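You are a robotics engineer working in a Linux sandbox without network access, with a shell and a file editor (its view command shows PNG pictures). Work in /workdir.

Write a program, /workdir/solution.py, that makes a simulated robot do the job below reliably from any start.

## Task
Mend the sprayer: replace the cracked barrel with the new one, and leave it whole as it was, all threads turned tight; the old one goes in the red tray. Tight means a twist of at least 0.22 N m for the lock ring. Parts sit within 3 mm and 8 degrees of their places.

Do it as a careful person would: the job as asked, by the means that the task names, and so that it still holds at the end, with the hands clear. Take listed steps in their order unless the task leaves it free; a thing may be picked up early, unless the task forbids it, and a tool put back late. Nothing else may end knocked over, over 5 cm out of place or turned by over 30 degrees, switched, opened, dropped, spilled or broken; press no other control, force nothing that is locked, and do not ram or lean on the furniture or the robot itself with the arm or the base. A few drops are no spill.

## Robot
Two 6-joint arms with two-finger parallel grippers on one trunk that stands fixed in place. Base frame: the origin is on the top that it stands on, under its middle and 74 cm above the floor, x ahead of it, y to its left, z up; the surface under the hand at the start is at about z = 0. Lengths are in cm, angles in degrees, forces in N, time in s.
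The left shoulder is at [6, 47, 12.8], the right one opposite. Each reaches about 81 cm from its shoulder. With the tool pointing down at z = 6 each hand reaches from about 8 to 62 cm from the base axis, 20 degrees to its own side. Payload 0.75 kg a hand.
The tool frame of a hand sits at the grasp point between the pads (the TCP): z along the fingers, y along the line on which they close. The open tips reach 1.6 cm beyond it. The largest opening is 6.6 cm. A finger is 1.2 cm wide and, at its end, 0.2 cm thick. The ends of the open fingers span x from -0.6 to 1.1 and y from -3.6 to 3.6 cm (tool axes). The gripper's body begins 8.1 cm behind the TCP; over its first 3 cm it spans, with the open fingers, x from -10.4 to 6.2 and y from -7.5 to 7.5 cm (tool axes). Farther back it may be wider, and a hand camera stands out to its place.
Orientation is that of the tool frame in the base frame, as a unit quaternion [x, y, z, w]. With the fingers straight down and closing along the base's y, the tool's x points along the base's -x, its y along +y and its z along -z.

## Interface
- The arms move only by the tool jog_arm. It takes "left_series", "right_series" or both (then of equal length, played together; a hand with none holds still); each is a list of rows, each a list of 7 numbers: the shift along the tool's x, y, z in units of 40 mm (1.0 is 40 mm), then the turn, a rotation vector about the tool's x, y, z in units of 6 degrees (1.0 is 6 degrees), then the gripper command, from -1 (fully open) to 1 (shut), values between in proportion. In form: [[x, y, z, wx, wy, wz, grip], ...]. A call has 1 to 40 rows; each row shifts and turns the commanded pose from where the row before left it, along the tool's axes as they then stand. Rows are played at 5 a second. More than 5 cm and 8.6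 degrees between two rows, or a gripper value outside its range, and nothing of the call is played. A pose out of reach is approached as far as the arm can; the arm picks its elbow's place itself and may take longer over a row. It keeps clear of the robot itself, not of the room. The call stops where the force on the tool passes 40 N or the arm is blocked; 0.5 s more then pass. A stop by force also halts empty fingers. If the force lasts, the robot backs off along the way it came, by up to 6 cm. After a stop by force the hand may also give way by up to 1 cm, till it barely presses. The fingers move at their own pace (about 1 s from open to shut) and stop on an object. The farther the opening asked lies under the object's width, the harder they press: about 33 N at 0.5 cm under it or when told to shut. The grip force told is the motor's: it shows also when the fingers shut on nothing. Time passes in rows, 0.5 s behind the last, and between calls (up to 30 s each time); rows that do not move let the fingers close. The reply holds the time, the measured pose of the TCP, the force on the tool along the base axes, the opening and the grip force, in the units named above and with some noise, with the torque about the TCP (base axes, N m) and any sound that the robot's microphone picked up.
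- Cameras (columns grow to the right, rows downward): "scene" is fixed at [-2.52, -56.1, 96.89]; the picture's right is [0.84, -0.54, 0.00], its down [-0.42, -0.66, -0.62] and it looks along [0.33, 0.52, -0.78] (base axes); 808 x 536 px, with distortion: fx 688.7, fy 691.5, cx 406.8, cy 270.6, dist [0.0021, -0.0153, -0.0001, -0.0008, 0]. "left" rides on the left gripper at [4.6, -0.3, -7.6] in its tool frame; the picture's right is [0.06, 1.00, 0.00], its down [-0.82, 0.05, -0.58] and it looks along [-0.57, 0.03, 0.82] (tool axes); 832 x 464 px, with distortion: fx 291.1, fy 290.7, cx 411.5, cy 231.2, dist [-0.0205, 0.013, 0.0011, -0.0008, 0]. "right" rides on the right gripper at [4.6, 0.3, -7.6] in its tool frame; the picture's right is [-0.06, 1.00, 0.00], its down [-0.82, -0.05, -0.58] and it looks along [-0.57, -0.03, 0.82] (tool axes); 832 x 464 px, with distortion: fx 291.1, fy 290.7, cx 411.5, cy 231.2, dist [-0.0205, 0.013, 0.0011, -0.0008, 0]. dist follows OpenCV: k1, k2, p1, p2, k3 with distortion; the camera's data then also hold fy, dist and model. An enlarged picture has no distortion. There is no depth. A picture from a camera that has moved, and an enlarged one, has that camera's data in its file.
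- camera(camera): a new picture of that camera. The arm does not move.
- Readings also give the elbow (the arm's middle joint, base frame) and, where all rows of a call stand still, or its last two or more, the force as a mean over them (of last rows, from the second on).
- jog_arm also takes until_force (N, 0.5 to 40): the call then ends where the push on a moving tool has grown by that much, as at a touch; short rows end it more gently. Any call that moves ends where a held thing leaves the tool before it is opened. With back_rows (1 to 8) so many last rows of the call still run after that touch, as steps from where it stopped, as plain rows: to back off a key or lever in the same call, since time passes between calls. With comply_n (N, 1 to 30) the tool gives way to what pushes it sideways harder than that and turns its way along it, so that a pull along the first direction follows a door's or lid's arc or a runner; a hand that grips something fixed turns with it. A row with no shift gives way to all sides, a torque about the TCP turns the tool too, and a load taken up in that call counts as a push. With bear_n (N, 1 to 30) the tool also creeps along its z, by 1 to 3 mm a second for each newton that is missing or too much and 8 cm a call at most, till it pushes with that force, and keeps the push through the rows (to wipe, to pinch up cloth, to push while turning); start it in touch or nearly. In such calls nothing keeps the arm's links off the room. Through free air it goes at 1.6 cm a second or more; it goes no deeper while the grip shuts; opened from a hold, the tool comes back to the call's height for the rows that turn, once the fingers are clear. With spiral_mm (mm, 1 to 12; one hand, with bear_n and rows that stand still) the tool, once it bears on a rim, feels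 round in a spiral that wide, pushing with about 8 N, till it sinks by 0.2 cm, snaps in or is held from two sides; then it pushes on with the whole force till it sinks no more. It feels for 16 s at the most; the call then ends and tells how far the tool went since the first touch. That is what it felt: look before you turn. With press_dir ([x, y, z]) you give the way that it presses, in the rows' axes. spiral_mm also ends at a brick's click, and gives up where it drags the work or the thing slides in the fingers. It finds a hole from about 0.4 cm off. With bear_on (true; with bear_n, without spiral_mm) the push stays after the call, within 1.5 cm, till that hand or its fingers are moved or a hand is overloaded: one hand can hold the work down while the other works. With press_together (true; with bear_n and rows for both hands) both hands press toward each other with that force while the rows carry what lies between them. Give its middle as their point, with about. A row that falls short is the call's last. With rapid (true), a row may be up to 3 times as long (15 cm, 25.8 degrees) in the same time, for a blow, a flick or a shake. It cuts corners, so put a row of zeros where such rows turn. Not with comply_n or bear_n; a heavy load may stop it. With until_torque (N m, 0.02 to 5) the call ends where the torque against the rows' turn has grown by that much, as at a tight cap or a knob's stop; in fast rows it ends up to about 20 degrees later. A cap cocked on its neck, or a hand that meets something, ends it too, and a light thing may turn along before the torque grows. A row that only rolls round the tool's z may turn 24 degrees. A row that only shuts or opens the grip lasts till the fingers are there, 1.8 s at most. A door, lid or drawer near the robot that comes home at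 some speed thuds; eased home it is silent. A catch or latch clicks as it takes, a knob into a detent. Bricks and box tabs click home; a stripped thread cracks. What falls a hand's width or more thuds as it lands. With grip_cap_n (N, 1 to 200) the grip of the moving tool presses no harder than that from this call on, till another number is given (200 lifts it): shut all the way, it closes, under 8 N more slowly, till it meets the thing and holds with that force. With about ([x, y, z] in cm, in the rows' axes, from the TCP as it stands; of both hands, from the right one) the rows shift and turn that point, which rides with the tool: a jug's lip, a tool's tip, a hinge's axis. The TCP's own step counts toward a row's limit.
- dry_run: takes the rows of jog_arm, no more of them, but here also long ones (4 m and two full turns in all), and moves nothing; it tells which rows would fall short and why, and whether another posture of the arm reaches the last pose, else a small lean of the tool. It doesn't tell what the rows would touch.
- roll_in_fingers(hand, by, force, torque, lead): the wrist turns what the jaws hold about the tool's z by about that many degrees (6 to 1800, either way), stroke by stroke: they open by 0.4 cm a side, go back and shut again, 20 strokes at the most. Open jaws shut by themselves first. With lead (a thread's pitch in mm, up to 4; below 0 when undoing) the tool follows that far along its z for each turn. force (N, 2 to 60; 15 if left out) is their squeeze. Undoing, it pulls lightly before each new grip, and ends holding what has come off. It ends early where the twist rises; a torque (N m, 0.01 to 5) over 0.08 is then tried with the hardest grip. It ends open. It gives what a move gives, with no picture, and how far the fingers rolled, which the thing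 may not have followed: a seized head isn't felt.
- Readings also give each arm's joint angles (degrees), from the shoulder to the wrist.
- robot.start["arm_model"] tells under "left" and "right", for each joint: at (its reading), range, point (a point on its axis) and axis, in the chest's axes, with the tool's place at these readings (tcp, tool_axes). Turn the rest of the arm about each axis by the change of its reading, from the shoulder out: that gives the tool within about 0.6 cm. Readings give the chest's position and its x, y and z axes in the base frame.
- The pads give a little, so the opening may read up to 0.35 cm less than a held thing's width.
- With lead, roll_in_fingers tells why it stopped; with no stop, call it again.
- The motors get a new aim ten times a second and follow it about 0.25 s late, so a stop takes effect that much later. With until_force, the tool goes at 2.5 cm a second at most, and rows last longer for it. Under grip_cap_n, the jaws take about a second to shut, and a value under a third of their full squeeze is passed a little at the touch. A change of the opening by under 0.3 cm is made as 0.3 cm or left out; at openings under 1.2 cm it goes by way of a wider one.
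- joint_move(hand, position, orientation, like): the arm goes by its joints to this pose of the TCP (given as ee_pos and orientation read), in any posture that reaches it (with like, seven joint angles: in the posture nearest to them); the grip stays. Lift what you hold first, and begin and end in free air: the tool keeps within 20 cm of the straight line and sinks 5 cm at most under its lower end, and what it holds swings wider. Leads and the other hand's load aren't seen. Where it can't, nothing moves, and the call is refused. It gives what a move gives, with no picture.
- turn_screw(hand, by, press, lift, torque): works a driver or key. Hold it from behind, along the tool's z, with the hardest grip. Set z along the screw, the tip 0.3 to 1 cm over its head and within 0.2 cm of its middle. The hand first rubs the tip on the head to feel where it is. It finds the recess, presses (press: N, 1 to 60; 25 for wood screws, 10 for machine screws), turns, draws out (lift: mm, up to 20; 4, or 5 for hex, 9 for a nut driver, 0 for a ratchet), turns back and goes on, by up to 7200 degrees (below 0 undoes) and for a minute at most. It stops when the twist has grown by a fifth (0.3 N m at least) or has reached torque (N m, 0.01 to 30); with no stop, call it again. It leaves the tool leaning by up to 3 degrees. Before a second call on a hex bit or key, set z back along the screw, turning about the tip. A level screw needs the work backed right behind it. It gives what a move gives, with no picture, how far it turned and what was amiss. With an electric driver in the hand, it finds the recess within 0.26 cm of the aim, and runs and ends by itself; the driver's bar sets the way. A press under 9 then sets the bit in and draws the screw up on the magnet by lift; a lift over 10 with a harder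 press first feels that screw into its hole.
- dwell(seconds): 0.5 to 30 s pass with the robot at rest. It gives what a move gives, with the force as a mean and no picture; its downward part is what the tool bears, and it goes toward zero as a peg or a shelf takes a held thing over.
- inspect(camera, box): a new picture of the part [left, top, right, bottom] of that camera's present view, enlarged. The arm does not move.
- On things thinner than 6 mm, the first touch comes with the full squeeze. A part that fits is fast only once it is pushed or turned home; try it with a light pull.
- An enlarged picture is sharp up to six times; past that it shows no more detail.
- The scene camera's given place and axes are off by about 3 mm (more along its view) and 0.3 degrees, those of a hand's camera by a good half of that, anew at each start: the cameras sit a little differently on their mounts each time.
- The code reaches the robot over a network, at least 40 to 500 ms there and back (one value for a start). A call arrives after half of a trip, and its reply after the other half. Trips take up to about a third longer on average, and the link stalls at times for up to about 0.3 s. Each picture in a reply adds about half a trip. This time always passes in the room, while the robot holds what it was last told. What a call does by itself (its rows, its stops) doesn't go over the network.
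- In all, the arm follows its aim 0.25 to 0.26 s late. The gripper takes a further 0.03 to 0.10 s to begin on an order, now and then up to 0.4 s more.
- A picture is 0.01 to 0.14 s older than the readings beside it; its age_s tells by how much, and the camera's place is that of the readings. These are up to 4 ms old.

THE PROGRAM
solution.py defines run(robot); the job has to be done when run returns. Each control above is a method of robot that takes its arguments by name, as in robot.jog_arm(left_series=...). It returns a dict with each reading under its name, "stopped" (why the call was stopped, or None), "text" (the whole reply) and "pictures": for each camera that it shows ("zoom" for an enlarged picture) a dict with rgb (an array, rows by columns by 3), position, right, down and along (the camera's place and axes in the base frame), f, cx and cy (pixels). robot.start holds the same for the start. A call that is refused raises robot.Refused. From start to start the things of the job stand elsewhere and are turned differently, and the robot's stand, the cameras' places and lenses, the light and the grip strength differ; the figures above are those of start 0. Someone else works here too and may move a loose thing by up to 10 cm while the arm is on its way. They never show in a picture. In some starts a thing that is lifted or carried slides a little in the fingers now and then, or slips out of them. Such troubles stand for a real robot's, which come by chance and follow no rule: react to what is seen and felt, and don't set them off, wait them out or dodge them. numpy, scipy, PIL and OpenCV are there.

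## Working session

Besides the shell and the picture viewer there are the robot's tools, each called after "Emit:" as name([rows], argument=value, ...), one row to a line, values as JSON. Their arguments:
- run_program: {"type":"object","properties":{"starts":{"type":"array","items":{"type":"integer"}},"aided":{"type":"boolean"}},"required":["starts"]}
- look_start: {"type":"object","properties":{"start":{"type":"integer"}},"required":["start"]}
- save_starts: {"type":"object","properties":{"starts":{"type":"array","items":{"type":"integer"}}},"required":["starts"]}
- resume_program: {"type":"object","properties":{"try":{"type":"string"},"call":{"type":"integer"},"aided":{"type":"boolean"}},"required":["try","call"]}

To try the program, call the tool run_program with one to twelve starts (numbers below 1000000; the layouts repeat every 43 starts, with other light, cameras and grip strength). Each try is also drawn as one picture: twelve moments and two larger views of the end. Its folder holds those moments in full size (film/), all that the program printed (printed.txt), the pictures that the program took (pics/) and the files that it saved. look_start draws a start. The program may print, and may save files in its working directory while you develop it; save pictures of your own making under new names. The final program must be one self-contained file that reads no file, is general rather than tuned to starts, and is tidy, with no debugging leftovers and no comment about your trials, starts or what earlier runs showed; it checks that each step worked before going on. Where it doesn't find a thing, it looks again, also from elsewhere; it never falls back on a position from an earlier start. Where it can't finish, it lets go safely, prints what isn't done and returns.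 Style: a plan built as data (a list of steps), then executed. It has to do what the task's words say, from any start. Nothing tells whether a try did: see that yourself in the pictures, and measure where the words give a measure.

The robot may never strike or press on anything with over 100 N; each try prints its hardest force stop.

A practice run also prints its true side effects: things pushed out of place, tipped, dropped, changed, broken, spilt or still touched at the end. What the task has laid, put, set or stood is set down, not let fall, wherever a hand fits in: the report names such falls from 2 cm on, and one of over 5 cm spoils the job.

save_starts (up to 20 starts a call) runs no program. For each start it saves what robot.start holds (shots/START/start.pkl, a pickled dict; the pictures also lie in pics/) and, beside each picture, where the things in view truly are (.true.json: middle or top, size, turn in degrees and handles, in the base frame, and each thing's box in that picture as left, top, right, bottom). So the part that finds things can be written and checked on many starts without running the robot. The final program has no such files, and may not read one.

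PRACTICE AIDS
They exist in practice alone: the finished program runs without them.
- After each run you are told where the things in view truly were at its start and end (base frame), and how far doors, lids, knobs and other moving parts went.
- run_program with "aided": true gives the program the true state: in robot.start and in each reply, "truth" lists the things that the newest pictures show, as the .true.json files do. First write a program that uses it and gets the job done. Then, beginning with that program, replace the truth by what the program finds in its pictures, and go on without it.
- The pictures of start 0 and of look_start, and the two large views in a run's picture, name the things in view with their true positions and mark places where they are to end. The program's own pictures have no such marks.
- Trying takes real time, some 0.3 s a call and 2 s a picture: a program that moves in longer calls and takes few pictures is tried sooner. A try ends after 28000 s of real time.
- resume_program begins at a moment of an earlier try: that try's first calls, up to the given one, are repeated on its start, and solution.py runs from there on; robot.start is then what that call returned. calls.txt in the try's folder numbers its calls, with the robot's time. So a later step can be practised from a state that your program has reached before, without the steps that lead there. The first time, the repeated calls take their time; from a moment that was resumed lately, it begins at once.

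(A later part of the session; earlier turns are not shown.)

Emit:
run_program(starts=[16,53,58,50,47,44,45,46,48,55,60,51], aided=true)

```text
start 16: the program ran to its end; ended at 587 s after 310 calls; force stops 0; side effects: none; picture: runs/024_start16/film.png
truly, at the start (base frame, cm): hand sprayer middle [35.1, 7.8, 7.9], turned -136.0 degrees; barrel middle [30.3, -9.3, 5.8], turned 89.0 degrees; dosing cup middle [35.2, 7.9, 18.5], turned -136.0 degrees; lock ring middle [35.2, 7.9, 15.9], turned -136.0 degrees; scrap top [26.6, 27.8, 0.4], turned -89.0 degrees; trap bucket middle [34.4, -45.0, 4.3], turned -90.0 degrees; red tray middle [26.6, 27.8, 1.2], turned -89.0 degrees; lure basket middle [28.9, -62.5, 2.2], turned -90.0 degrees; trap funnel middle [27.9, -30.0, 2.2], turned -90.0 degrees; trap roof middle [43.4, -30.0, 0.9], turned -90.0 degrees; leaflet middle [61.5, -45.0, 13.3], turned -90.0 degrees; leaflet middle [59.2, 8.6, 13.3], turned -92.0 degrees
truly, at the end (base frame, cm): hand sprayer middle [35.7, 7.6, 7.9], turned -137.0 degrees; dosing cup middle [35.8, 7.7, 18.5], turned -136.0 degrees; lock ring middle [35.8, 7.7, 15.9], turned -153.0 degrees; cracked barrel middle [26.9, 27.9, 5.7], turned -114.0 degrees; scrap top [26.6, 27.8, 0.4], turned -89.0 degrees; trap bucket middle [34.4, -45.0, 4.3], turned -90.0 degrees; lure basket middle [28.9, -62.5, 2.2], turned -90.0 degrees; trap funnel middle [27.9, -30.0, 2.2], turned -90.0 degrees; red tray middle [26.6, 27.8, 1.2], turned -89.0 degrees; trap roof middle [43.4, -30.0, 0.9], turned -90.0 degrees; leaflet middle [61.5, -45.0, 13.3], turned -90.0 degrees

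start 53: the program ran to its end; ended at 537 s after 305 calls; force stops 0; side effects: none; picture: runs/024_start53/film.png
truly, at the start (base frame, cm): hand sprayer middle [23.4, 1.4, 7.9], turned -65.0 degrees; barrel middle [44.1, 9.7, 5.3], turned 7.0 degrees; dosing cup middle [23.3, 1.5, 18.5], turned -65.0 degrees; lock ring middle [23.3, 1.5, 15.9], turned -65.0 degrees; scrap top [32.0, 25.3, 0.4], turned -95.0 degrees; trap bucket middle [34.4, -45.0, 4.3], turned -90.0 degrees; red tray middle [32.0, 25.3, 1.2], turned -95.0 degrees; lure basket middle [28.9, -62.5, 2.2], turned -90.0 degrees; trap funnel middle [27.9, -30.0, 2.2], turned -90.0 degrees; trap roof middle [43.4, -30.0, 0.9], turned -90.0 degrees; leaflet middle [61.5, -45.0, 13.3], turned -90.0 degrees; leaflet middle [60.2, 8.9, 13.3], turned -90.0 degrees
truly, at the end (base frame, cm): hand sprayer middle [23.7, 1.9, 7.9], turned -65.0 degrees; dosing cup middle [23.7, 2.0, 18.5], turned -64.0 degrees; lock ring middle [23.7, 2.0, 15.9], turned -75.0 degrees; cracked barrel middle [31.8, 25.4, 5.7], turned -21.0 degrees; scrap top [32.0, 25.3, 0.4], turned -95.0 degrees; trap bucket middle [34.4, -45.0, 4.3], turned -90.0 degrees; lure basket middle [28.9, -62.5, 2.2], turned -90.0 degrees; trap funnel middle [27.9, -30.0, 2.2], turned -90.0 degrees; trap roof middle [43.4, -30.0, 0.9], turned -90.0 degrees; red tray middle [32.0, 25.3, 1.2], turned -95.0 degrees; leaflet middle [61.5, -45.0, 13.3], turned -90.0 degrees

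start 58: the program ran to its end; ended at 396 s after 218 calls; force stops 0; side effects: none; picture: runs/024_start58/film.png
truly, at the start (base frame, cm): hand sprayer middle [17.6, -1.2, 7.9], turned -19.0 degrees; barrel middle [8.0, -15.1, 5.3], turned 177.0 degrees; dosing cup middle [17.5, -1.2, 18.5], turned -19.0 degrees; lock ring middle [17.5, -1.2, 15.9], turned -19.0 degrees; scrap top [24.8, 22.2, 0.4], turned -73.0 degrees; trap bucket middle [24.4, -50.0, 4.3], turned -90.0 degrees; leaflet middle [48.1, 10.9, 13.3], turned -93.0 degrees; leaflet middle [51.5, -50.0, 13.3], turned -90.0 degrees; red tray middle [24.8, 22.2, 1.2], turned -73.0 degrees; trap roof middle [33.4, -35.0, 0.9], turned -90.0 degrees; trap funnel middle [17.9, -35.0, 2.2], turned -90.0 degrees
truly, at the end (base frame, cm): hand sprayer middle [14.7, 9.4, 7.9], turned -36.0 degrees; barrel middle [29.0, 9.3, 5.3], turned -124.0 degrees; pump plunger middle [6.8, 23.2, 4.5], turned -31.0 degrees; dosing cup middle [30.8, 38.5, 2.1], turned 0.0 degrees; lock ring middle [31.1, 52.5, 1.3], turned 112.0 degrees; cracked barrel middle [14.4, 9.4, 17.9], turned -47.0 degrees; trap bucket middle [24.4, -50.0, 4.3], turned -90.0 degrees; leaflet middle [51.5, -50.0, 13.3], turned -90.0 degrees; trap funnel middle [17.9, -35.0, 2.2], turned -90.0 degrees; trap roof middle [33.4, -35.0, 0.9], turned -90.0 degrees; lure basket middle [18.9, -67.5, 2.2], turned -90.0 degrees; red tray middle [24.8, 22.2, 1.2], turned -73.0 degrees
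put the cracked barrel in the red tray: the cracked barrel sticks in the sprayer
put the cracked barrel in the red tray: the fingers didn't close on the cracked barrel
put the cracked barrel in the red tray: the fingers didn't close on the cracked barrel
put the cracked barrel in the red tray: the fingers didn't close on the cracked barrel
put the cracked barrel in the red tray: the fingers didn't close on the cracked barrel
put the cracked barrel in the red tray: the fingers didn't close on the cracked barrel
not done: put the cracked barrel in the red tray; put in the new barrel; put on the lock ring; turn the lock ring tight; put in the plunger; put on the dosing cup; slide the sprayer back; see that the cracked barrel is still in the tray; take the hands clear

start 50: the program ran to its end; ended at 579 s after 319 calls; force stops 1, the hardest at 42 N; side effects: none; picture: runs/024_start50/film.png
truly, at the start (base frame, cm): hand sprayer middle [22.7, 3.0, 7.9], turned -89.0 degrees; barrel middle [33.2, 7.6, 5.3], turned 112.0 degrees; dosing cup middle [22.7, 3.1, 18.5], turned -89.0 degrees; lock ring middle [22.7, 3.1, 15.9], turned -89.0 degrees; scrap top [33.4, 33.0, 0.4], turned -55.0 degrees; trap bucket middle [29.4, -40.0, 4.3], turned -90.0 degrees; lure basket middle [23.9, -57.5, 2.2], turned -90.0 degrees; red tray middle [33.4, 33.0, 1.2], turned -55.0 degrees; leaflet middle [56.5, -40.0, 13.3], turned -90.0 degrees; leaflet middle [55.6, 21.2, 13.3], turned -92.0 degrees; trap funnel middle [22.9, -25.0, 2.2], turned -90.0 degrees; trap roof middle [38.4, -25.0, 0.9], turned -90.0 degrees
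truly, at the end (base frame, cm): hand sprayer middle [22.7, 2.9, 7.9], turned -89.0 degrees; dosing cup middle [22.7, 3.0, 18.5], turned 175.0 degrees; lock ring middle [22.7, 3.0, 15.9], turned -108.0 degrees; cracked barrel middle [33.4, 33.1, 5.7], turned -41.0 degrees; scrap top [33.4, 33.0, 0.4], turned -55.0 degrees; trap bucket middle [29.4, -40.0, 4.3], turned -90.0 degrees; lure basket middle [23.9, -57.5, 2.2], turned -90.0 degrees; red tray middle [33.4, 33.0, 1.2], turned -55.0 degrees; leaflet middle [56.5, -40.0, 13.3], turned -90.0 degrees; trap funnel middle [22.9, -25.0, 2.2], turned -90.0 degrees; trap roof middle [38.4, -25.0, 0.9], turned -90.0 degrees; leaflet middle [55.6, 21.2, 13.3], turned -92.0 degrees
put on the dosing cup: the left arm was stopped: stopped in row 3 (left hand): the force on the tool passed its limit at 42 N (the readings are from after the stop); the commanded pose is now the measured one
put on the dosing cup: the dosing cup isn't where it was

start 47: the program ran to its end; ended at 586 s after 305 calls; force stops 0; side effects: none; picture: runs/024_start47/film.png
truly, at the start (base frame, cm): hand sprayer middle [23.2, -13.6, 7.9], turned -69.0 degrees; barrel middle [37.1, -16.9, 5.3], turned -42.0 degrees; dosing cup middle [23.1, -13.5, 18.5], turned -69.0 degrees; lock ring middle [23.1, -13.5, 15.9], turned -69.0 degrees; scrap top [31.7, 7.3, 0.4], turned -112.0 degrees; trap funnel middle [27.9, -50.0, 2.2], turned -90.0 degrees; trap roof middle [43.4, -50.0, 0.9], turned -90.0 degrees; trap bucket middle [34.4, -65.0, 4.3], turned -90.0 degrees; leaflet middle [59.3, -11.5, 13.3], turned -90.0 degrees; leaflet middle [61.5, -65.0, 13.3], turned -90.0 degrees
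truly, at the end (base frame, cm): hand sprayer middle [14.9, 6.6, 7.9], turned -70.0 degrees; barrel middle [15.0, 6.8, 12.6], turned -34.0 degrees; pump plunger middle [23.8, 20.3, 1.3], turned 17.0 degrees; dosing cup middle [34.3, 29.3, 2.1], turned -20.0 degrees; lock ring middle [14.9, 6.7, 15.9], turned -90.0 degrees; cracked barrel middle [31.9, 7.3, 5.7], turned -41.0 degrees; scrap top [31.7, 7.3, 0.4], turned -112.0 degrees; trap funnel middle [27.9, -50.0, 2.2], turned -90.0 degrees; trap bucket middle [34.4, -65.0, 4.3], turned -90.0 degrees; trap roof middle [43.4, -50.0, 0.9], turned -90.0 degrees; leaflet middle [61.5, -65.0, 13.3], turned -90.0 degrees
put in the plunger: the left arm finds no clear way to [14.6  5.9 28.7]
put in the plunger: the plunger is out of the hands' reach
put in the plunger: the plunger is out of the hands' reach
put in the plunger: the plunger is out of the hands' reach
put in the plunger: the plunger is out of the hands' reach
put in the plunger: the plunger is out of the hands' reach
not done: put in the plunger; put on the dosing cup; slide the sprayer back; see that the cracked barrel is still in the tray; take the hands clear

start 44: the program ran to its end; ended at 614 s after 320 calls; force stops 0; side effects: none; picture: runs/024_start44/film.png
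truly, at the start (base frame, cm): hand sprayer middle [25.2, 6.7, 7.9], turned -67.0 degrees; barrel middle [23.5, -9.2, 5.3], turned 162.0 degrees; dosing cup middle [25.2, 6.8, 18.5], turned -67.0 degrees; lock ring middle [25.2, 6.8, 15.9], turned -67.0 degrees; scrap top [31.3, 32.6, 0.4], turned -97.0 degrees; trap bucket middle [34.4, -40.0, 4.3], turned -90.0 degrees; lure basket middle [28.9, -57.5, 2.2], turned -90.0 degrees; red tray middle [31.3, 32.6, 1.2], turned -97.0 degrees; trap funnel middle [27.9, -25.0, 2.2], turned -90.0 degrees; leaflet middle [58.5, 15.3, 13.3], turned -99.0 degrees; leaflet middle [61.5, -40.0, 13.3], turned -90.0 degrees; trap roof middle [43.4, -25.0, 0.9], turned -90.0 degrees
truly, at the end (base frame, cm): hand sprayer middle [24.0, 6.2, 7.9], turned -67.0 degrees; dosing cup middle [24.0, 6.3, 18.5], turned -67.0 degrees; lock ring middle [24.0, 6.3, 15.9], turned -90.0 degrees; cracked barrel middle [31.3, 32.2, 5.7], turned -41.0 degrees; scrap top [31.3, 32.6, 0.4], turned -97.0 degrees; trap bucket middle [34.4, -40.0, 4.3], turned -90.0 degrees; lure basket middle [28.9, -57.5, 2.2], turned -90.0 degrees; red tray middle [31.3, 32.6, 1.2], turned -97.0 degrees; trap funnel middle [27.9, -25.0, 2.2], turned -90.0 degrees; leaflet middle [61.5, -40.0, 13.3], turned -90.0 degrees; trap roof middle [43.4, -25.0, 0.9], turned -90.0 degrees

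start 45: the program ran to its end; ended at 558 s after 316 calls; force stops 0; side effects: none; picture: runs/024_start45/film.png
truly, at the start (base frame, cm): hand sprayer middle [43.6, -7.7, 7.9], turned -82.0 degrees; barrel middle [30.2, -14.0, 5.8], turned -79.0 degrees; dosing cup middle [43.5, -7.5, 18.5], turned -82.0 degrees; lock ring middle [43.5, -7.5, 15.9], turned -82.0 degrees; scrap top [23.0, 8.6, 0.4], turned 1.0 degrees; trap funnel middle [27.9, -35.0, 2.2], turned -90.0 degrees; trap roof middle [43.4, -35.0, 0.9], turned -90.0 degrees; trap bucket middle [34.4, -50.0, 4.3], turned -90.0 degrees; red tray middle [23.0, 8.6, 1.2], turned 1.0 degrees
truly, at the end (base frame, cm): hand sprayer middle [42.9, -7.2, 7.9], turned -83.0 degrees; dosing cup middle [42.9, -7.1, 18.5], turned -84.0 degrees; lock ring middle [42.9, -7.1, 15.9], turned -92.0 degrees; cracked barrel middle [23.0, 8.5, 5.7], turned -99.0 degrees; scrap top [23.0, 8.6, 0.4], turned 1.0 degrees; trap bucket middle [34.4, -50.0, 4.3], turned -90.0 degrees; trap funnel middle [27.9, -35.0, 2.2], turned -90.0 degrees; lure basket middle [28.9, -67.5, 2.2], turned -90.0 degrees; trap roof middle [43.4, -35.0, 0.9], turned -90.0 degrees; leaflet middle [61.5, -50.0, 13.3], turned -90.0 degrees

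start 46: the program ran to its end; ended at 579 s after 302 calls; force stops 0; side effects: none; picture: runs/024_start46/film.png
truly, at the start (base frame, cm): hand sprayer middle [34.5, -6.0, 7.9], turned -83.0 degrees; barrel middle [20.7, -16.7, 5.3], turned -68.0 degrees; dosing cup middle [34.5, -5.8, 18.5], turned -83.0 degrees; lock ring middle [34.5, -5.8, 15.9], turned -83.0 degrees; scrap top [32.7, 18.4, 0.4], turned -116.0 degrees; leaflet middle [58.8, -8.2, 13.3], turned -82.0 degrees; trap funnel middle [27.9, -40.0, 2.2], turned -90.0 degrees; red tray middle [32.7, 18.4, 1.2], turned -116.0 degrees; leaflet middle [62.5, 51.0, 69.3], turned -90.0 degrees
truly, at the end (base frame, cm): hand sprayer middle [21.4, 9.0, 7.9], turned -80.0 degrees; barrel middle [21.3, 9.2, 12.6], turned 42.0 degrees; pump plunger middle [5.5, 11.4, 1.3], turned -156.0 degrees; dosing cup middle [34.0, 35.2, 2.1], turned -44.0 degrees; lock ring middle [21.3, 9.1, 15.9], turned -97.0 degrees; cracked barrel middle [32.9, 18.4, 5.7], turned -71.0 degrees; scrap top [32.7, 18.4, 0.4], turned -116.0 degrees; trap bucket middle [34.4, -55.0, 4.3], turned -90.0 degrees; trap funnel middle [27.9, -40.0, 2.2], turned -90.0 degrees; trap roof middle [43.4, -40.0, 0.9], turned -90.0 degrees; lure basket middle [28.9, -72.5, 2.2], turned -90.0 degrees; leaflet middle [61.5, -55.0, 13.3], turned -90.0 degrees; red tray middle [32.7, 18.4, 1.2], turned -116.0 degrees
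put in the plunger: the left arm finds no clear way to [21.9  8.7 28.5]
put in the plunger: the plunger is out of the hands' reach
put in the plunger: the plunger is out of the hands' reach
put in the plunger: the plunger is out of the hands' reach
put in the plunger: the plunger is out of the hands' reach
put in the plunger: the plunger is out of the hands' reach
not done: put in the plunger; put on the dosing cup; slide the sprayer back; see that the cracked barrel is still in the tray; take the hands clear

start 48: the program ran to its end; ended at 565 s after 309 calls; force stops 0; side effects: none; picture: runs/024_start48/film.png
truly, at the start (base frame, cm): hand sprayer middle [31.3, 7.9, 7.9], turned -83.0 degrees; barrel middle [18.1, -6.4, 1.8], turned -87.0 degrees; dosing cup middle [31.3, 8.0, 18.5], turned -83.0 degrees; lock ring middle [31.3, 8.0, 15.9], turned -83.0 degrees; scrap top [32.6, 30.6, 0.4], turned -64.0 degrees; trap bucket middle [29.4, -40.0, 4.3], turned -90.0 degrees; lure basket middle [23.9, -57.5, 2.2], turned -90.0 degrees; red tray middle [32.6, 30.6, 1.2], turned -64.0 degrees; leaflet middle [56.5, -40.0, 13.3], turned -90.0 degrees; leaflet middle [54.6, 21.3, 13.3], turned -85.0 degrees; trap funnel middle [22.9, -25.0, 2.2], turned -90.0 degrees; trap roof middle [38.4, -25.0, 0.9], turned -90.0 degrees
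truly, at the end (base frame, cm): hand sprayer middle [31.7, 7.6, 7.9], turned -84.0 degrees; dosing cup middle [31.7, 7.8, 18.5], turned -83.0 degrees; lock ring middle [31.7, 7.8, 15.9], turned -99.0 degrees; cracked barrel middle [32.8, 30.5, 5.7], turned -59.0 degrees; scrap top [32.6, 30.6, 0.4], turned -64.0 degrees; trap bucket middle [29.4, -40.0, 4.3], turned -90.0 degrees; lure basket middle [23.9, -57.5, 2.2], turned -90.0 degrees; red tray middle [32.6, 30.6, 1.2], turned -64.0 degrees; leaflet middle [56.5, -40.0, 13.3], turned -90.0 degrees; trap funnel middle [22.9, -25.0, 2.2], turned -90.0 degrees; trap roof middle [38.4, -25.0, 0.9], turned -90.0 degrees; leaflet middle [54.6, 21.3, 13.3], turned -85.0 degrees

start 55: the program ran to its end; ended at 633 s after 322 calls; force stops 0; side effects: none; picture: runs/024_start55/film.png
truly, at the start (base frame, cm): hand sprayer middle [30.2, -7.4, 7.9], turned -149.0 degrees; barrel middle [37.1, -21.5, 5.3], turned -96.0 degrees; dosing cup middle [30.3, -7.3, 18.5], turned -149.0 degrees; lock ring middle [30.3, -7.3, 15.9], turned -149.0 degrees; scrap top [28.0, 12.0, 0.4], turned -98.0 degrees; red tray middle [28.0, 12.0, 1.2], turned -98.0 degrees; trap funnel middle [27.9, -45.0, 2.2], turned -90.0 degrees; leaflet middle [58.6, -13.1, 13.3], turned -90.0 degrees; trap roof middle [43.4, -45.0, 0.9], turned -90.0 degrees
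truly, at the end (base frame, cm): hand sprayer middle [29.0, -7.1, 7.9], turned -148.0 degrees; dosing cup middle [29.1, -7.0, 18.5], turned -151.0 degrees; lock ring middle [29.1, -7.1, 15.9], turned -170.0 degrees; cracked barrel middle [27.8, 11.8, 5.7], turned -79.0 degrees; scrap top [28.0, 12.0, 0.4], turned -98.0 degrees; trap funnel middle [27.9, -45.0, 2.2], turned -90.0 degrees; trap bucket middle [34.4, -60.0, 4.3], turned -90.0 degrees; trap roof middle [43.4, -45.0, 0.9], turned -90.0 degrees; leaflet middle [61.5, -60.0, 13.3], turned -90.0 degrees; lure basket middle [28.9, -77.5, 2.2], turned -90.0 degrees

start 60: the program ran to its end; ended at 572 s after 310 calls; force stops 0; side effects: none; picture: runs/024_start60/film.png
truly, at the start (base frame, cm): hand sprayer middle [24.2, -0.4, 7.9], turned -119.0 degrees; barrel middle [28.2, -27.3, 2.0], turned -180.0 degrees; dosing cup middle [24.3, -0.3, 18.5], turned -119.0 degrees; lock ring middle [24.3, -0.3, 15.9], turned -119.0 degrees; scrap top [13.6, 22.7, 0.4], turned -58.0 degrees; trap bucket middle [24.4, -50.0, 4.3], turned -90.0 degrees; leaflet middle [51.5, -50.0, 13.3], turned -90.0 degrees; leaflet middle [50.7, 7.3, 13.3], turned -91.0 degrees; trap roof middle [33.4, -35.0, 0.9], turned -90.0 degrees; trap funnel middle [17.9, -35.0, 2.2], turned -90.0 degrees; red tray middle [13.6, 22.7, 1.2], turned -58.0 degrees
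truly, at the end (base frame, cm): hand sprayer middle [23.0, -0.1, 7.9], turned -117.0 degrees; dosing cup middle [23.1, 0.1, 18.5], turned -107.0 degrees; lock ring middle [23.1, 0.1, 15.9], turned -135.0 degrees; cracked barrel middle [13.6, 22.7, 5.7], turned -110.0 degrees; scrap top [13.6, 22.7, 0.4], turned -58.0 degrees; trap bucket middle [24.4, -50.0, 4.3], turned -90.0 degrees; leaflet middle [51.5, -50.0, 13.3], turned -90.0 degrees; trap funnel middle [17.9, -35.0, 2.2], turned -90.0 degrees; trap roof middle [33.4, -35.0, 0.9], turned -90.0 degrees; red tray middle [13.6, 22.7, 1.2], turned -58.0 degrees

start 51: the program ran to its end; ended at 651 s after 321 calls; force stops 0; side effects: none; picture: runs/024_start51/film.png
truly, at the start (base frame, cm): hand sprayer middle [26.1, 1.4, 7.9], turned -85.0 degrees; barrel middle [8.2, -7.9, 5.3], turned -165.0 degrees; dosing cup middle [26.1, 1.5, 18.5], turned -85.0 degrees; lock ring middle [26.1, 1.5, 15.9], turned -85.0 degrees; scrap top [16.1, 27.7, 0.4], turned -114.0 degrees; trap bucket middle [24.4, -45.0, 4.3], turned -90.0 degrees; leaflet middle [51.5, -45.0, 13.3], turned -90.0 degrees; leaflet middle [46.2, 0.0, 13.3], turned -88.0 degrees; red tray middle [16.1, 27.7, 1.2], turned -114.0 degrees; trap roof middle [33.4, -30.0, 0.9], turned -90.0 degrees; trap funnel middle [17.9, -30.0, 2.2], turned -90.0 degrees
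truly, at the end (base frame, cm): hand sprayer middle [26.8, 1.9, 7.9], turned -85.0 degrees; dosing cup middle [26.8, 2.0, 18.5], turned -82.0 degrees; lock ring middle [26.8, 2.1, 15.9], turned -41.0 degrees; cracked barrel middle [16.1, 27.7, 5.7], turned -73.0 degrees; scrap top [16.1, 27.7, 0.4], turned -114.0 degrees; trap bucket middle [24.4, -45.0, 4.3], turned -90.0 degrees; leaflet middle [51.5, -45.0, 13.3], turned -90.0 degrees; trap funnel middle [17.9, -30.0, 2.2], turned -90.0 degrees; trap roof middle [33.4, -30.0, 0.9], turned -90.0 degrees; red tray middle [16.1, 27.7, 1.2], turned -114.0 degrees
put on the lock ring: the lock ring isn't where it was
```

```bash
cd /workdir/runs; awk '/STEP 7/,0' 024_start58/trace.txt | cut -c1-230 | head -90
```

```text
131  252.1  === STEP 7 put the cracked barrel in the red tray real 468 s
131  252.1  look_for cracked barrel
131  252.1  grip_in_sprayer cracked barrel
132  257.6   travel L <[12.42  7.08 21.8 ] y105 t179.3> off [ 0.07  0.3  -0.51] 2.0 q [-81.   9.  82.   1.  90.  -6.]
133  257.6   locate sprayer m0.86 q0.86 s0.93 [12.42  7.1   7.66] y-14.7 t0.5 TRUE [13.1, 7.1, 7.9] y-16 t0
135  259.1   locate sprayer m0.86 q0.86 s0.91 [12.41  7.1   7.65] y-14.6 t0.5 TRUE [13.1, 7.1, 7.9] y-16 t0
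138  263.1   settle L 2 calls off [-0.02 -0.01  0.03] 0.2
139  264.8   shut L [200] None [12.38  7.03 18.01] w2.84 F[-0.8  7.6 -0.3] tw0.03 q6 -6.1
139  264.8  lift_out cracked barrel
139  264.8   eases_to 15.90 0.10
141  270.1    bear L [4.00 4.00] 4.02 [12.45  7.16 22.19] w2.84 F[-1.   1.3 -5.6] tw0.03 q6 -6.1
142  274.5    bear L [4.00 3.89] 0.64 [12.58  7.29 22.84] w2.84 F[ -0.7   5.2 -11.6] tw0.01 q6 -6.0
143  276.5    bear L [4.00 1.40 4.00] 0.15 [12.64  7.3  22.99] w2.84 F[ -0.7   7.5 -12.6] tw0.09 q6 -2.4
144  278.5    bear L [4.00 1.40 4.00] 0.37 [12.56  7.29 23.36] w2.84 F[ -0.7   6.9 -12.2] tw0.04 q6 2.1
145  280.5    bear L [4.00 1.40 4.00] 0.55 [12.72  7.34 23.91] w2.84 F[ -0.8   7.5 -12.3] tw0.01 q6 6.0
147  284.6    bear L [4.00 2.71] 0.18 [12.69  7.44 24.3 ] w2.84 F[  0.2   6.4 -11.9] tw-0.00 q6 6.1
148  286.6    bear L [4.00 1.40 4.00] 0.23 [12.8   7.53 24.53] w2.84 F[ -0.5   7.6 -11.9] tw0.09 q6 9.7
149  288.6    bear L [4.00 1.40 4.00] 0.22 [12.97  7.55 24.75] w2.84 F[ 0.4  4.8 -8.9] tw0.08 q6 13.5
150  290.6    bear L [4.00 1.40 4.00] -0.00 [13.03  7.53 24.75] w2.84 F[ 1.5  3.  -7.2] tw0.13 q6 17.1
151  292.6    bear L [4.00 1.40 4.00] 0.02 [13.08  7.53 24.77] w2.84 F[  0.9   4.7 -11.2] tw0.21 q6 21.1
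152  294.6    bear L [4.00 1.40 4.00] 0.11 [13.14  7.57 24.88] w2.84 F[ -0.5   8.2 -16.4] tw0.16 q6 25.5
153  296.6    bear L [4.00 1.40 4.00] 0.03 [13.17  7.56 24.91] w2.84 F[  0.6   8.7 -13.7] tw0.23 q6 28.9
154  298.6    bear L [4.00 1.40 4.00] 0.01 [13.2   7.56 24.92] w2.84 F[  0.2   8.  -13.5] tw0.17 q6 32.7
155  300.6    bear L [4.00 1.40 4.00] 0.02 [13.2   7.55 24.94] w2.84 F[  0.2   7.7 -13.2] tw0.19 q6 37.0
156  302.8    bear L [4.00 1.40 4.00] 0.03 [13.19  7.54 24.97] w2.81 F[  0.7   5.7 -13. ] tw0.19 q6 41.0
157  303.9   open L [] None [12.67  7.38 25.1 ] w6.59 F[ 0.7 -1.  -4.1] tw0.04 q6 42.1
158  305.6   TROUBLE the cracked barrel sticks in the sprayer
158  305.6  PRINT put the cracked barrel in the red tray: the cracked barrel sticks in the sprayer
158  305.6  recover
159  306.4   open L [] None [12.57  7.62 29.9 ] w6.59 F[-1.6 10.5 -7. ] tw0.05 q6 42.1
160  307.6  === STEP 7 put the cracked barrel in the red tray real 534 s
160  307.6  look_for cracked barrel
160  307.6  grip_in_sprayer cracked barrel
161  309.8   travel L <[12.33  7.14 28.83] y105 t179.5> off [ 0.03  0.07 -0.02] 0.6 q [-81.   9.  66.  -0. 103.  -6.]
162  309.8    hunt sprayer q0.67 s0.80 <[14.19  9.08 -0.07] y-35 t3.0> 4.1s
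162  309.8   locate sprayer m0.65 q0.67 s0.80 [13.99  9.3   7.83] y-35.1 t3.0 TRUE [14.7, 9.4, 7.9] y-36 t1
162  309.8   stand_afresh
163  315.9    open R [5.00] None [22.69  4.38  9.67] w4.97 F[ 0.  -0.6  1.8] tw0.02 q6 -131.8
164  315.9    locate sprayer m0.74 q0.74 s0.81 [14.03  9.29  7.78] y-34.8 t2.3 TRUE [14.7, 9.3, 7.9] y-36 t0
164  315.9    errors L [ 0.23  0.14  0.24  0.84  3.17 -0.46]
165  318.3    shut R [200] None [22.68  4.38  9.65] w1.37 F[-0.3 -2.6  2.6] tw0.02 q6 -131.8
166  318.3   locate sprayer m0.67 q0.67 s0.81 [13.54  9.65  7.87] y-34.6 t1.2 TRUE [14.7, 9.3, 7.9] y-36 t0
168  320.4   locate sprayer m0.66 q0.66 s0.99 [13.57  9.62  7.82] y-34.6 t2.1 TRUE [14.7, 9.3, 7.9] y-36 t0
171  324.8   settle L 2 calls off [ 0.02 -0.06  0.22] 0.6
172  326.6   shut L [200] None [13.22  9.99 25.4 ] w0.00 F[-0.9  6.2 -3.9] tw-0.03 q6 15.3
172  326.6   TROUBLE the fingers didn't close on the cracked barrel
172  326.6  PRINT put the cracked barrel in the red tray: the fingers didn't close on the cracked barrel
172  326.6  recover
173  328.2   open L [] None [13.28 10.   25.42] w6.55 F[-1.   7.1 -3.6] tw0.00 q6 15.3
174  329.8  === STEP 7 put the cracked barrel in the red tray real 565 s
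174  329.8  look_for cracked barrel
174  329.8  grip_in_sprayer cracked barrel
175  330.6   travel L <[13.16 10.09 28.83] y85 t177.9> off [ 0.02 -0.02 -0.04] 0.4 q [-79.   3.  75.   1. 100.  16.]
176  330.6   locate sprayer m0.70 q0.70 s0.99 [13.53  9.64  7.83] y-34.4 t2.1 TRUE [14.7, 9.4, 7.9] y-36 t0
176  330.6   stand_afresh
177  332.6    open R [5.00] None [22.69  4.39  9.64] w4.97 F[-0.9 -1.   1.6] tw-0.03 q6 -131.6
178  332.6    locate sprayer m0.74 q0.74 s1.00 [13.54  9.66  7.84] y-34.7 t2.1 TRUE [14.7, 9.4, 7.9] y-36 t0
178  332.6    errors L [ 0.23  0.16  0.2   0.64  3.85 -0.53]
179  334.9    shut R [200] None [22.68  4.39  9.62] w1.37 F[1.  0.4 2.8] tw0.05 q6 -131.8
180  334.9   locate sprayer m0.70 q0.70 s1.00 [13.3  10.1   7.82] y-34.7 t0.5 TRUE [14.7, 9.4, 7.9] y-36 t0
182  337.0   locate sprayer m0.70 q0.70 s1.00 [13.31 10.07  7.8 ] y-34.7 t0.6 TRUE [14.7, 9.4, 7.9] y-36 t0
184  340.5   settle L 1 calls off [ 0.04 -0.01 -0.14] 0.1
185  342.2   shut L [200] None [13.35 10.2  25.03] w0.00 F[ 1.5 -8.4  1.9] tw0.02 q6 16.3
185  342.2   TROUBLE the fingers didn't close on the cracked barrel
185  342.2  PRINT put the cracked barrel in the red tray: the fingers didn't close on the cracked barrel
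185  342.2  recover
186  343.9   open L [] None [13.37 10.19 24.99] w6.59 F[ 0.8 -7.4  1.3] tw0.05 q6 16.3
187  345.7  === STEP 7 put the cracked barrel in the red tray real 584 s
187  345.7  look_for cracked barrel
187  345.7  grip_in_sprayer cracked barrel
188  346.5   travel L <[13.21 10.17 28.83] y85 t179.4> off [0.1  0.07 0.33] 0.5 q [-79.   4.  73.  -0. 102.  16.]
189  346.5   locate sprayer m0.71 q0.71 s1.00 [13.32 10.09  7.8 ] y-34.5 t1.2 TRUE [14.7, 9.4, 7.9] y-36 t0
191  348.5   locate sprayer m0.65 q0.65 s1.00 [13.36 10.05  7.81] y-34.4 t1.5 TRUE [14.7, 9.4, 7.9] y-36 t0
193  351.9   settle L 1 calls off [-0.02  0.02  0.14] 0.2
194  353.7   shut L [200] None [13.15 10.47 25.22] w0.00 F[ 0.9 -8.7  3.1] tw0.01 q6 16.0
194  353.7   TROUBLE the fingers didn't close on the cracked barrel
194  353.7  PRINT put the cracked barrel in the red tray: the fingers didn't close on the cracked barrel
194  353.7  recover
195  355.3   open L [] None [13.13 10.49 25.19] w6.59 F[  2.4 -11.9   4.3] tw0.03 q6 16.0
196  357.1  === STEP 7 put the cracked barrel in the red tray real 597 s
196  357.1  look_for cracked barrel
196  357.1  grip_in_sprayer cracked barrel
197  357.9   travel L <[13.18 10.43 28.83] y85 t178.5> off [-0.04  0.06  0.1 ] 0.2 q [-79.   3.  75.   0. 101.  16.]
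198  357.9   locate sprayer m0.68 q0.68 s1.00 [13.32 10.11  7.81] y-34.5 t1.4 TRUE [14.7, 9.4, 7.9] y-36 t0
200  360.1    hunt sprayer q0.47 s0.98 <[13.71  9.35 -0.01] y-35 t6.0> 2.8s
200  360.1   locate sprayer m0.63 q0.63 s1.00 [13.32 10.02  7.82] y-34.5 t1.8 TRUE [14.7, 9.4, 7.9] y-36 t0
202  366.1   settle L 1 calls off [-0.01 -0.08  0.05] 0.3
203  367.9   shut L [200] None [13.17 10.42 25.17] w0.00 F[  1.1 -10.    3.5] tw0.01 q6 16.4
203  367.9   TROUBLE the fingers didn't close on the cracked barrel
203  367.9  PRINT put the cracked barrel in the red tray: the fingers didn't close on the cracked barrel
```

```bash
cd /workdir/runs; awk '/STEP 11/,0' 024_start47/trace.txt | cut -c1-230 | head -70; echo; awk '/STEP 11/,0' 024_start46/trace.txt | cut -c1-230 | head -50
```

```text
247  483.6  === STEP 11 put in the plunger real 830 s
247  483.6  look_for plunger
247  483.6  bring plunger
247  483.6  pick_up L plunger <[34.06 18.88 -0.3 ] y-60 t0.0> <[0.15 0.   9.  ] y180 t180.0>
248  486.4   travel L <[34.14 18.75 15.7 ] y120 t180.0> off [-0.03 -0.18  0.1 ] 1.1 q [-45.   9.  92.  -1.  79.  16.]
249  486.4   locate plunger m0.98 q0.99 s1.00 [34.04 18.9   4.12] y-60.1 t1.0 TRUE [34.2, 19.5, 4.5] y-50 t0
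251  490.1   settle L 1 calls off [0.02 0.03 0.02] 0.3
252  490.1   locate plunger m0.99 q1.00 s1.00 [34.04 18.88  4.28] y-60.1 t0.4 TRUE [34.2, 19.5, 4.5] y-50 t0
254  493.3   settle L 1 calls off [-0.01 -0.03  0.03] 0.4
255  494.8   shut L [200] None [34.11 18.73  8.71] w2.68 F[-1.9  2.1  5.4] tw0.04 q6 15.1
256  496.7  insert plunger
257  501.1   travel L <[14.07  6.21 29.25] y104 t179.4> off [-0.06  0.19  0.69] 1.7 q [-80.  12.  60.   2. 106.  -3.]
258  501.1   locate sprayer m0.96 q0.96 s0.71 [14.54  6.38  7.77] y-69.4 t0.2 TRUE [14.9, 6.6, 7.9] y-70 t0
258  501.1   hold q0.96 s0.70 /1 foot [ 0.29 -0.03  8.94] axis [ -0.93   0.14 -57.29] mid [14.06  6.5  25.5 ] TRUE [14.5, 6.8, 25.8] y-66 t2 h 21.13
259  503.2   settle L 1 calls off [-0.13 -0.03  0.06] 0.5
260  503.2   locate sprayer m0.97 q0.97 s0.68 [14.54  6.4   7.78] y-69.4 t0.2 TRUE [14.9, 6.6, 7.9] y-70 t0
260  503.2   hold q0.94 s0.71 /10 foot [-1.58  0.1   8.27] axis [ 14.71  -0.69 -55.38] mid [14.58  5.79 24.66] TRUE [14.9, 6.8, 24.4] y-69 t1 h 20.46
263  507.6   settle L 3 calls off [-0.05 -0.08  0.04] 0.2
263  507.6   eases_to 10.90 0.55
265  513.2    bear L [4.00 4.00] 0.45 [14.57  5.76 26.36] w2.68 F[  2.1 -12.9  18.7] tw-0.09 q6 0.4
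266  515.3    bear L [4.00 1.40 -4.00] -0.02 [14.52  5.79 26.39] w2.68 F[-1.6  5.1  2.6] tw-0.10 q6 -3.5
267  517.5    bear L [4.00 1.40 -4.00] -0.00 [14.51  5.85 26.39] w2.68 F[  1.7 -10.9  17.8] tw-0.09 q6 -7.6
268  519.6    bear L [4.00 1.40 -4.00] -0.01 [14.49  5.86 26.39] w2.68 F[ 1.8 -9.5 14.6] tw-0.10 q6 -11.6
269  521.7    bear L [4.00 1.40 -4.00] -0.00 [14.48  5.84 26.4 ] w2.68 F[-2.9 12.6 -2.4] tw-0.03 q6 -15.7
270  523.8    bear L [4.00 1.40 -4.00] -0.00 [14.46  5.85 26.4 ] w2.68 F[-2.7 12.5 -1.9] tw-0.08 q6 -19.6
271  525.9    bear L [4.00 1.40 -4.00] 0.01 [14.47  5.84 26.39] w2.68 F[ 1.6 -7.8 14.2] tw-0.01 q6 -23.6
272  528.0    bear L [4.00 1.40 -4.00] -0.01 [14.46  5.85 26.4 ] w2.68 F[-2.3  7.   3.7] tw-0.10 q6 -27.6
273  530.2    bear L [4.00 1.40 -4.00] 0.01 [14.47  5.83 26.39] w2.68 F[  3.1 -13.8  19. ] tw-0.05 q6 -31.6
274  532.3    bear L [4.00 1.40 -4.00] -0.00 [14.46  5.86 26.39] w2.68 F[  2.  -11.7  20.1] tw-0.05 q6 -35.7
274  532.3   lift_out plunger
275  533.8    TROUBLE the left arm finds no clear way to [14.6  5.9 28.7]
275  533.8  PRINT put in the plunger: the left arm finds no clear way to [14.6  5.9 28.7]
275  533.8  recover
275  533.8   lift_out plunger
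276  535.0      NOTE jog_arm ['left hand out of reach, approached as far as the arm can: row 2 (row 2: joint 5 at its end (1 is at the shoulder); short by 0.6 cm and 0.0 degrees)']
278  535.9   park L
279  540.0    travel L <[22.3  22.49 12.4 ] y120 t165.1> off [ 0.01 -0.03 -0.13] 0.8 q [-57.   2. 110.   0.  84.   3.]
280  540.0    hold q1.00 s0.72 /1 foot [-1.62  0.08  8.15] axis [ 14.78  -0.58 -55.36] mid [22.01 22.96  8.48] TRUE [21.7, 24.1, 8.3] y-49 t18 h 4.04
280  540.0    set_down L <[22. 23.  0.] y-60 t0.0>
281  542.2     settle L 1 calls off [-0.03 -0.02  0.17] 0.3
283  547.3     bear L [3.00 3.50] 0.88 [22.24 22.5   8.51] w2.68 F[ 2.9 -3.9 10.4] tw0.08 q6 3.2
284  550.6     bear L [3.00 2.77] -0.00 [22.23 22.51  8.51] w2.68 F[-0.1  0.6  6.5] tw0.06 q6 3.2
285  551.9     open L [5.68] None [22.26 22.51  8.47] w5.68 F[ 1.  -2.2  3.9] tw0.05 q6 3.3
287  554.3      hunt plunger q0.61 s1.00 <[20.41 23.18  1.28] y130 t90.4> 1.0s
287  554.3     locate plunger m0.74 q0.83 s1.00 [23.79 19.85  0.87] y122.3 t90.7 TRUE [23.8, 20.3, 1.3] y17 t87
287  554.3  === STEP 11 put in the plunger real 933 s
287  554.3  look_for plunger
287  554.3  bring plunger
287  554.3   TROUBLE the plunger is out of the hands' reach
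287  554.3  PRINT put in the plunger: the plunger is out of the hands' reach
287  554.3  recover
288  557.8   open L [] None [22.93 21.22 14.28] w6.57 F[ 2.4 -2.9 -3.3] tw-0.04 q6 3.3
289  559.9  === STEP 11 put in the plunger real 939 s
289  559.9  look_for plunger
289  559.9   find plunger
290  561.8    travel L <[17.21 29.88 21.  ] y123 t180.0> off [ 0.1  -0.24  0.08] 0.2 q [-57. -29. 120.   0.  88.  -0.]
291  561.8     hunt plunger q0.97 s1.00 <[21.57 23.74  1.05] y-58 t89.2> 1.1s
291  561.8    locate plunger m0.97 q0.97 s1.00 [23.95 19.92  1.11] y-58.1 t89.2 TRUE [23.8, 20.3, 1.3] y17 t87
291  561.8  bring plunger
291  561.8   TROUBLE the plunger is out of the hands' reach
291  561.8  PRINT put in the plunger: the plunger is out of the hands' reach
291  561.8  recover
292  564.3   open L [] None [17.28 29.67 21.03] w6.57 F[ 3.5 -5.6  3.7] tw-0.01 q6 -0.2
292  564.3  === STEP 11 put in the plunger real 946 s
292  564.3  look_for plunger
292  564.3   find plunger
293  565.4    travel L <[17.32 29.92 21.  ] y124 t180.0> off [-0.04 -0.06  0.07] 0.4 q [-57. -30. 121.  -0.  88.  -0.]
294  565.4     hunt plunger q0.91 s1.00 <[21.57 23.73  1.06] y-58 t89.3> 1.0s
294  565.4    locate plunger m0.91 q0.91 s1.00 [23.95 19.91  1.12] y-58.2 t89.3 TRUE [23.8, 20.3, 1.3] y17 t87
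294  565.4  bring plunger

244  468.9  === STEP 11 put in the plunger real 797 s
244  468.9  look_for plunger
244  468.9  bring plunger
244  468.9  pick_up L plunger <[38.09 46.94 -0.35] y30 t0.0> <[0.15 0.   9.  ] y180 t180.0>
245  473.8   travel L <[38.22 47.02 15.65] y-150 t180.0> off [-0.04 -0.36  0.43] 1.9 q [  0.  -6. 110.  -2.  76. -29.]
246  473.8   locate plunger m0.97 q0.98 s1.00 [38.09 46.95  4.11] y30.0 t0.2 TRUE [37.7, 47.0, 4.5] y17 t0
248  477.2   settle L 1 calls off [ 0.13  0.14 -0.08] 0.1
249  477.2   locate plunger m0.98 q1.00 s1.00 [38.08 46.92  4.21] y30.0 t0.2 TRUE [37.7, 47.0, 4.5] y17 t0
251  480.2   settle L 1 calls off [-0.06  0.04  0.01] 0.4
252  481.8   shut L [200] None [38.12 47.11  8.58] w2.69 F[ 2.3 -0.8  7.7] tw-0.04 q6 -29.2
253  483.7  insert plunger
254  489.5   travel L <[21.69  9.06 29.28] y115 t179.6> off [-0.1  -0.12 -0.27] 1.9 q [-69.  13.  61.   2. 106.  -4.]
255  489.5   locate sprayer m0.97 q0.97 s0.68 [21.61  9.08  7.85] y-80.2 t0.1 TRUE [21.3, 9.0, 7.9] y-80 t0
255  489.5   hold q0.87 s0.70 /10 foot [ 0.24 -0.13  8.85] axis [ -0.81   0.8  -57.29] mid [21.57  9.16 24.66] TRUE [21.3, 9.2, 24.9] y-78 t1 h 20.22
256  491.8   settle L 1 calls off [-0.01  0.13 -0.02] 0.4
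257  491.8   locate sprayer m0.96 q0.96 s0.68 [21.61  9.09  7.83] y-80.2 t0.1 TRUE [21.4, 9.0, 7.9] y-80 t0
257  491.8   hold q0.98 s0.67 /10 foot [-1.75 -0.24  7.98] axis [ 16.23   1.11 -54.94] mid [21.78  8.77 24.82] TRUE [21.2, 9.4, 24.4] y-78 t1 h 20.60
259  495.2   settle L 2 calls off [-0.04  0.03 -0.06] 0.2
259  495.2   eases_to 10.90 0.55
261  500.8    bear L [4.00 4.00] 0.42 [21.92  8.61 26.33] w2.69 F[ 2.7 -6.  13.6] tw0.04 q6 -2.9
262  502.9    bear L [4.00 1.40 4.00] -0.01 [21.95  8.65 26.34] w2.69 F[-2.1  6.   2.9] tw0.05 q6 0.7
263  505.0    bear L [4.00 1.40 4.00] 0.00 [21.97  8.64 26.34] w2.69 F[0.2 0.3 7.6] tw-0.03 q6 4.8
264  507.1    bear L [4.00 1.40 4.00] -0.00 [21.99  8.65 26.34] w2.69 F[  4.6 -13.7  20.9] tw-0.01 q6 8.8
265  509.3    bear L [4.00 1.40 4.00] 0.01 [22.    8.64 26.34] w2.69 F[ 0.3 -2.9 11.8] tw0.02 q6 12.9
266  511.4    bear L [4.00 1.40 4.00] -0.01 [22.    8.69 26.35] w2.69 F[  6.2 -13.1  21.9] tw0.02 q6 16.9
267  513.5    bear L [4.00 1.40 4.00] 0.01 [22.05  8.63 26.33] w2.69 F[-4.3 11.7 -1.5] tw-0.02 q6 20.7
268  515.6    bear L [4.00 1.40 4.00] 0.00 [22.07  8.68 26.33] w2.69 F[  5.8 -12.6  19.2] tw-0.01 q6 25.0
269  517.7    bear L [4.00 1.40 4.00] -0.01 [22.07  8.72 26.34] w2.69 F[-2.9  7.5  2. ] tw0.10 q6 28.8
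270  519.8    bear L [4.00 1.40 4.00] 0.00 [22.08  8.71 26.34] w2.69 F[ 1.4 -4.5 11.4] tw0.03 q6 32.9
270  519.8   lift_out plunger
271  521.3    TROUBLE the left arm finds no clear way to [21.9  8.7 28.5]
271  521.3  PRINT put in the plunger: the left arm finds no clear way to [21.9  8.7 28.5]
271  521.3  recover
271  521.3   lift_out plunger
272  522.2      NOTE jog_arm ['left hand out of reach, approached as far as the arm can: row 1 (row 1: joint 5 at its end (1 is at the shoulder); short by 0.5 cm and 0.0 degrees)']
274  523.1   park L
275  527.0    travel L <[ 6.09 14.42 12.15] y90 t163.5> off [ 0.17 -0.18 -0.56] 0.4 q [-90.   9. 102.   1.  85.  -1.]
276  527.0    hold q1.00 s0.71 /1 foot [-1.73 -0.11  7.95] axis [ 16.24   0.35 -54.95] mid [ 6.26 14.85  7.98] TRUE [5.9, 15.7, 7.7] y-103 t18 h 3.53
276  527.0    set_down L <[ 6. 15.  0.] y-90 t0.0>
277  528.9     settle L 1 calls off [ 0.11 -0.2   0.35] 0.4
279  534.0     bear L [3.00 3.50] 1.05 [ 6.16 14.24  8.41] w2.69 F[-0.3 -1.3  9.3] tw-0.01 q6 -0.3
280  537.3     bear L [3.00 2.62] 0.00 [ 6.16 14.25  8.41] w2.69 F[0.9 0.1 7. ] tw-0.01 q6 -0.3
281  539.4     open L [5.68] None [ 6.16 14.29  8.43] w5.68 F[-0.7  5.  -0.5] tw0.02 q6 -0.3
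283  541.7      hunt plunger q0.84 s1.00 <[ 5.95 15.73  0.9 ] y88 t90.3> 2.0s
283  541.7     locate plunger m0.77 q0.87 s1.00 [ 5.79 11.24  0.86] y87.8 t90.2 TRUE [5.5, 11.4, 1.3] y-156 t87
283  541.7  === STEP 11 put in the plunger real 905 s
283  541.7  look_for plunger
283  541.7  bring plunger
283  541.7   TROUBLE the plunger is out of the hands' reach
283  541.7  PRINT put in the plunger: the plunger is out of the hands' reach
```

```bash
cd /workdir/runs; for d in 021_* 023_* 024_*; do echo -n "$d: "; awk '/lift_out cracked barrel/{f=1;n++} f&&n==1&&/bear L/{match($0,/\] -?[0-9.]+ \[/); printf "%s ", substr($0,RSTART+2,RLENGTH-4)} /put_in_tray|TROUBLE/{f=0}' $d/trace.txt; echo -n " || in: "; awk '/insert new barrel/{f=1;n++} f&&n==1&&/bear L/{match($0,/\] -?[0-9.]+ \[/); printf "%s ", substr($0,RSTART+2,RLENGTH-4)} /spot new|TROUBLE/{f=0}' $d/trace.txt; echo; done
```

```text
021_start0:  || in: 2.02 -0.00 4.32 4.04 0.64 
021_start1:  || in: 1.26 1.93 0.04 4.54 4.17 0.46 
021_start11:  || in: 4.33 4.20 0.50 
021_start12:  || in: 1.06 1.92 0.04 
021_start13:  || in: 4.43 3.93 0.33 
021_start15:  || in: 4.92 4.18 -0.01 
021_start17:  || in: 
021_start2:  || in: 1.71 0.00 4.44 4.29 0.40 
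021_start3:  || in: 2.08 0.03 1.04 1.81 0.02 
021_start4:  || in: 2.03 0.01 1.24 1.93 0.01 
021_start5:  || in: 4.26 4.02 0.80 0.01 
021_start9:  || in: 1.85 0.02 
023_start12: 4.37 5.11  || in: 1.88 0.05 0.02 1.24 5.28 -0.00 
023_start14: 4.49 4.95  || in: 1.95 0.02 0.02 0.08 0.08 1.42 4.55 0.74 0.00 
023_start15: 4.56 4.75  || in: 4.68 4.17 0.00 
023_start16: 4.07 3.92 1.44  || in: 2.08 0.01 0.01 1.12 4.33 1.33 0.01 
023_start17: 4.55 0.23 0.67 3.34  || in: 1.83 0.03 0.01 0.07 0.09 1.24 4.60 0.61 
023_start18: 4.46 3.94 1.38  || in: 4.19 2.34 1.03 1.40 -0.00 
023_start19: 4.44 4.50  || in: 4.18 4.11 0.91 -0.00 
023_start4: 4.43 4.90  || in: 4.24 1.65 -0.00 0.93 1.89 0.01 
023_start49: 4.48 4.47  || in: 4.60 3.98 0.64 -0.00 
023_start50: 4.26 3.96 1.19  || in: 4.16 4.06 0.86 0.00 
023_start51: 3.90 4.28 1.40  || in: 2.11 0.01 0.84 4.25 1.60 0.02 
023_start53: 4.14 3.98 1.44  || in: 4.09 4.00 0.76 -0.00 
024_start16: 4.22 0.31 1.23 2.90  || in: 1.72 0.01 0.02 0.01 0.02 0.04 0.35 1.52 4.46 0.42 
024_start44: 4.30 3.05 1.95  || in: 2.04 -0.01 0.04 0.03 0.05 0.86 4.50 1.31 0.00 
024_start45: 4.42 4.35  || in: 1.88 0.01 0.02 0.07 0.03 0.04 1.61 4.46 0.71 0.01 
024_start46: 4.27 3.86 1.36  || in: 4.13 4.12 0.55 
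024_start47: 4.23 3.95 1.34  || in: 4.78 4.12 0.31 
024_start48: 4.01 1.83 3.27  || in: 1.10 0.04 0.71 0.01 1.06 4.26 1.50 -0.00 
024_start50: 4.06 3.89 1.43  || in: 4.89 3.93 0.50 
024_start51: 4.14 0.59 0.94 3.56  || in: 1.90 0.03 0.01 1.44 4.01 1.04 -0.00 
024_start53: 4.30 3.99 1.33  || in: 4.38 4.20 0.62 
024_start55: 5.99 3.68  || in: 4.87 4.19 0.01 
024_start58: 4.02 0.64 0.15 0.37 0.55 0.18 0.23 0.22 -0.00 0.02 0.11 0.03 0.01 0.02 0.03  || in: 
024_start60: 4.27 3.60 1.71  || in: 1.37 0.05 0.05 0.05 0.64 0.02 1.17 4.76 0.83 -0.00 
```

```bash
cd /workdir/dev; cat fits.py | head -50; python3 fits.py 24.47 258 260 280 -big
```

```text
"""fits.py RUN [call numbers...] [-full] -> tmp/a.png overlays of the fits"""
from load import *
RESUME=None;UPTO=None
exec(open('/workdir/dev/tail.py').read()); fit_outline=_fo; Bench.hunt=_hunt
def rundir(n):
    n=str(n).split('.'); return glob.glob('/workdir/runs/%03d_start%s'%(int(n[0]),n[1] if n[1:] else '*'))[0]
def calls(n): return {c[0]:c for c in pickle.load(open(rundir(n)+'/calls.pkl','rb'))}
def fits(n): return _loads(open(rundir(n)+'/fits.pkl','rb').read())
def picture(C,k):
    p=dict(list(C[k][3]['pictures'].values())[0]); p['rgb']=cv2.imdecode(p['rgb'],1); return p
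def view_of(C,f):
    v=View(picture(C,f['n'])); v.pose=f['cam']; b=cv2.imdecode(f['blocked'],0).astype(np.float32); b[b==255]=1e3; v.blocked_at=b; return v
if __name__=='__main__':
    n=sys.argv[1]; ks=[int(a) for a in sys.argv[2:] if a[0]!='-']; C=calls(n); ims=[];labels=[]
    full='-full' in sys.argv; W=660 if full or '-big' in sys.argv else 400
    for f in fits(n):
        if ks and f['n'] not in ks: continue
        ims.append(draw(view_of(C,f),[(f['shape'],f['fit'].pose)],crop=not full,size=W,others=f['others'])); labels.append('%d q%.2f s%.2f'%(f['n'],f['fit'].quality,f['fit'].share))
    sheet(ims,'/workdir/tmp/a.png',min(len(ims),3 if W>400 else 5),W,labels); print(len(ims))
14
```

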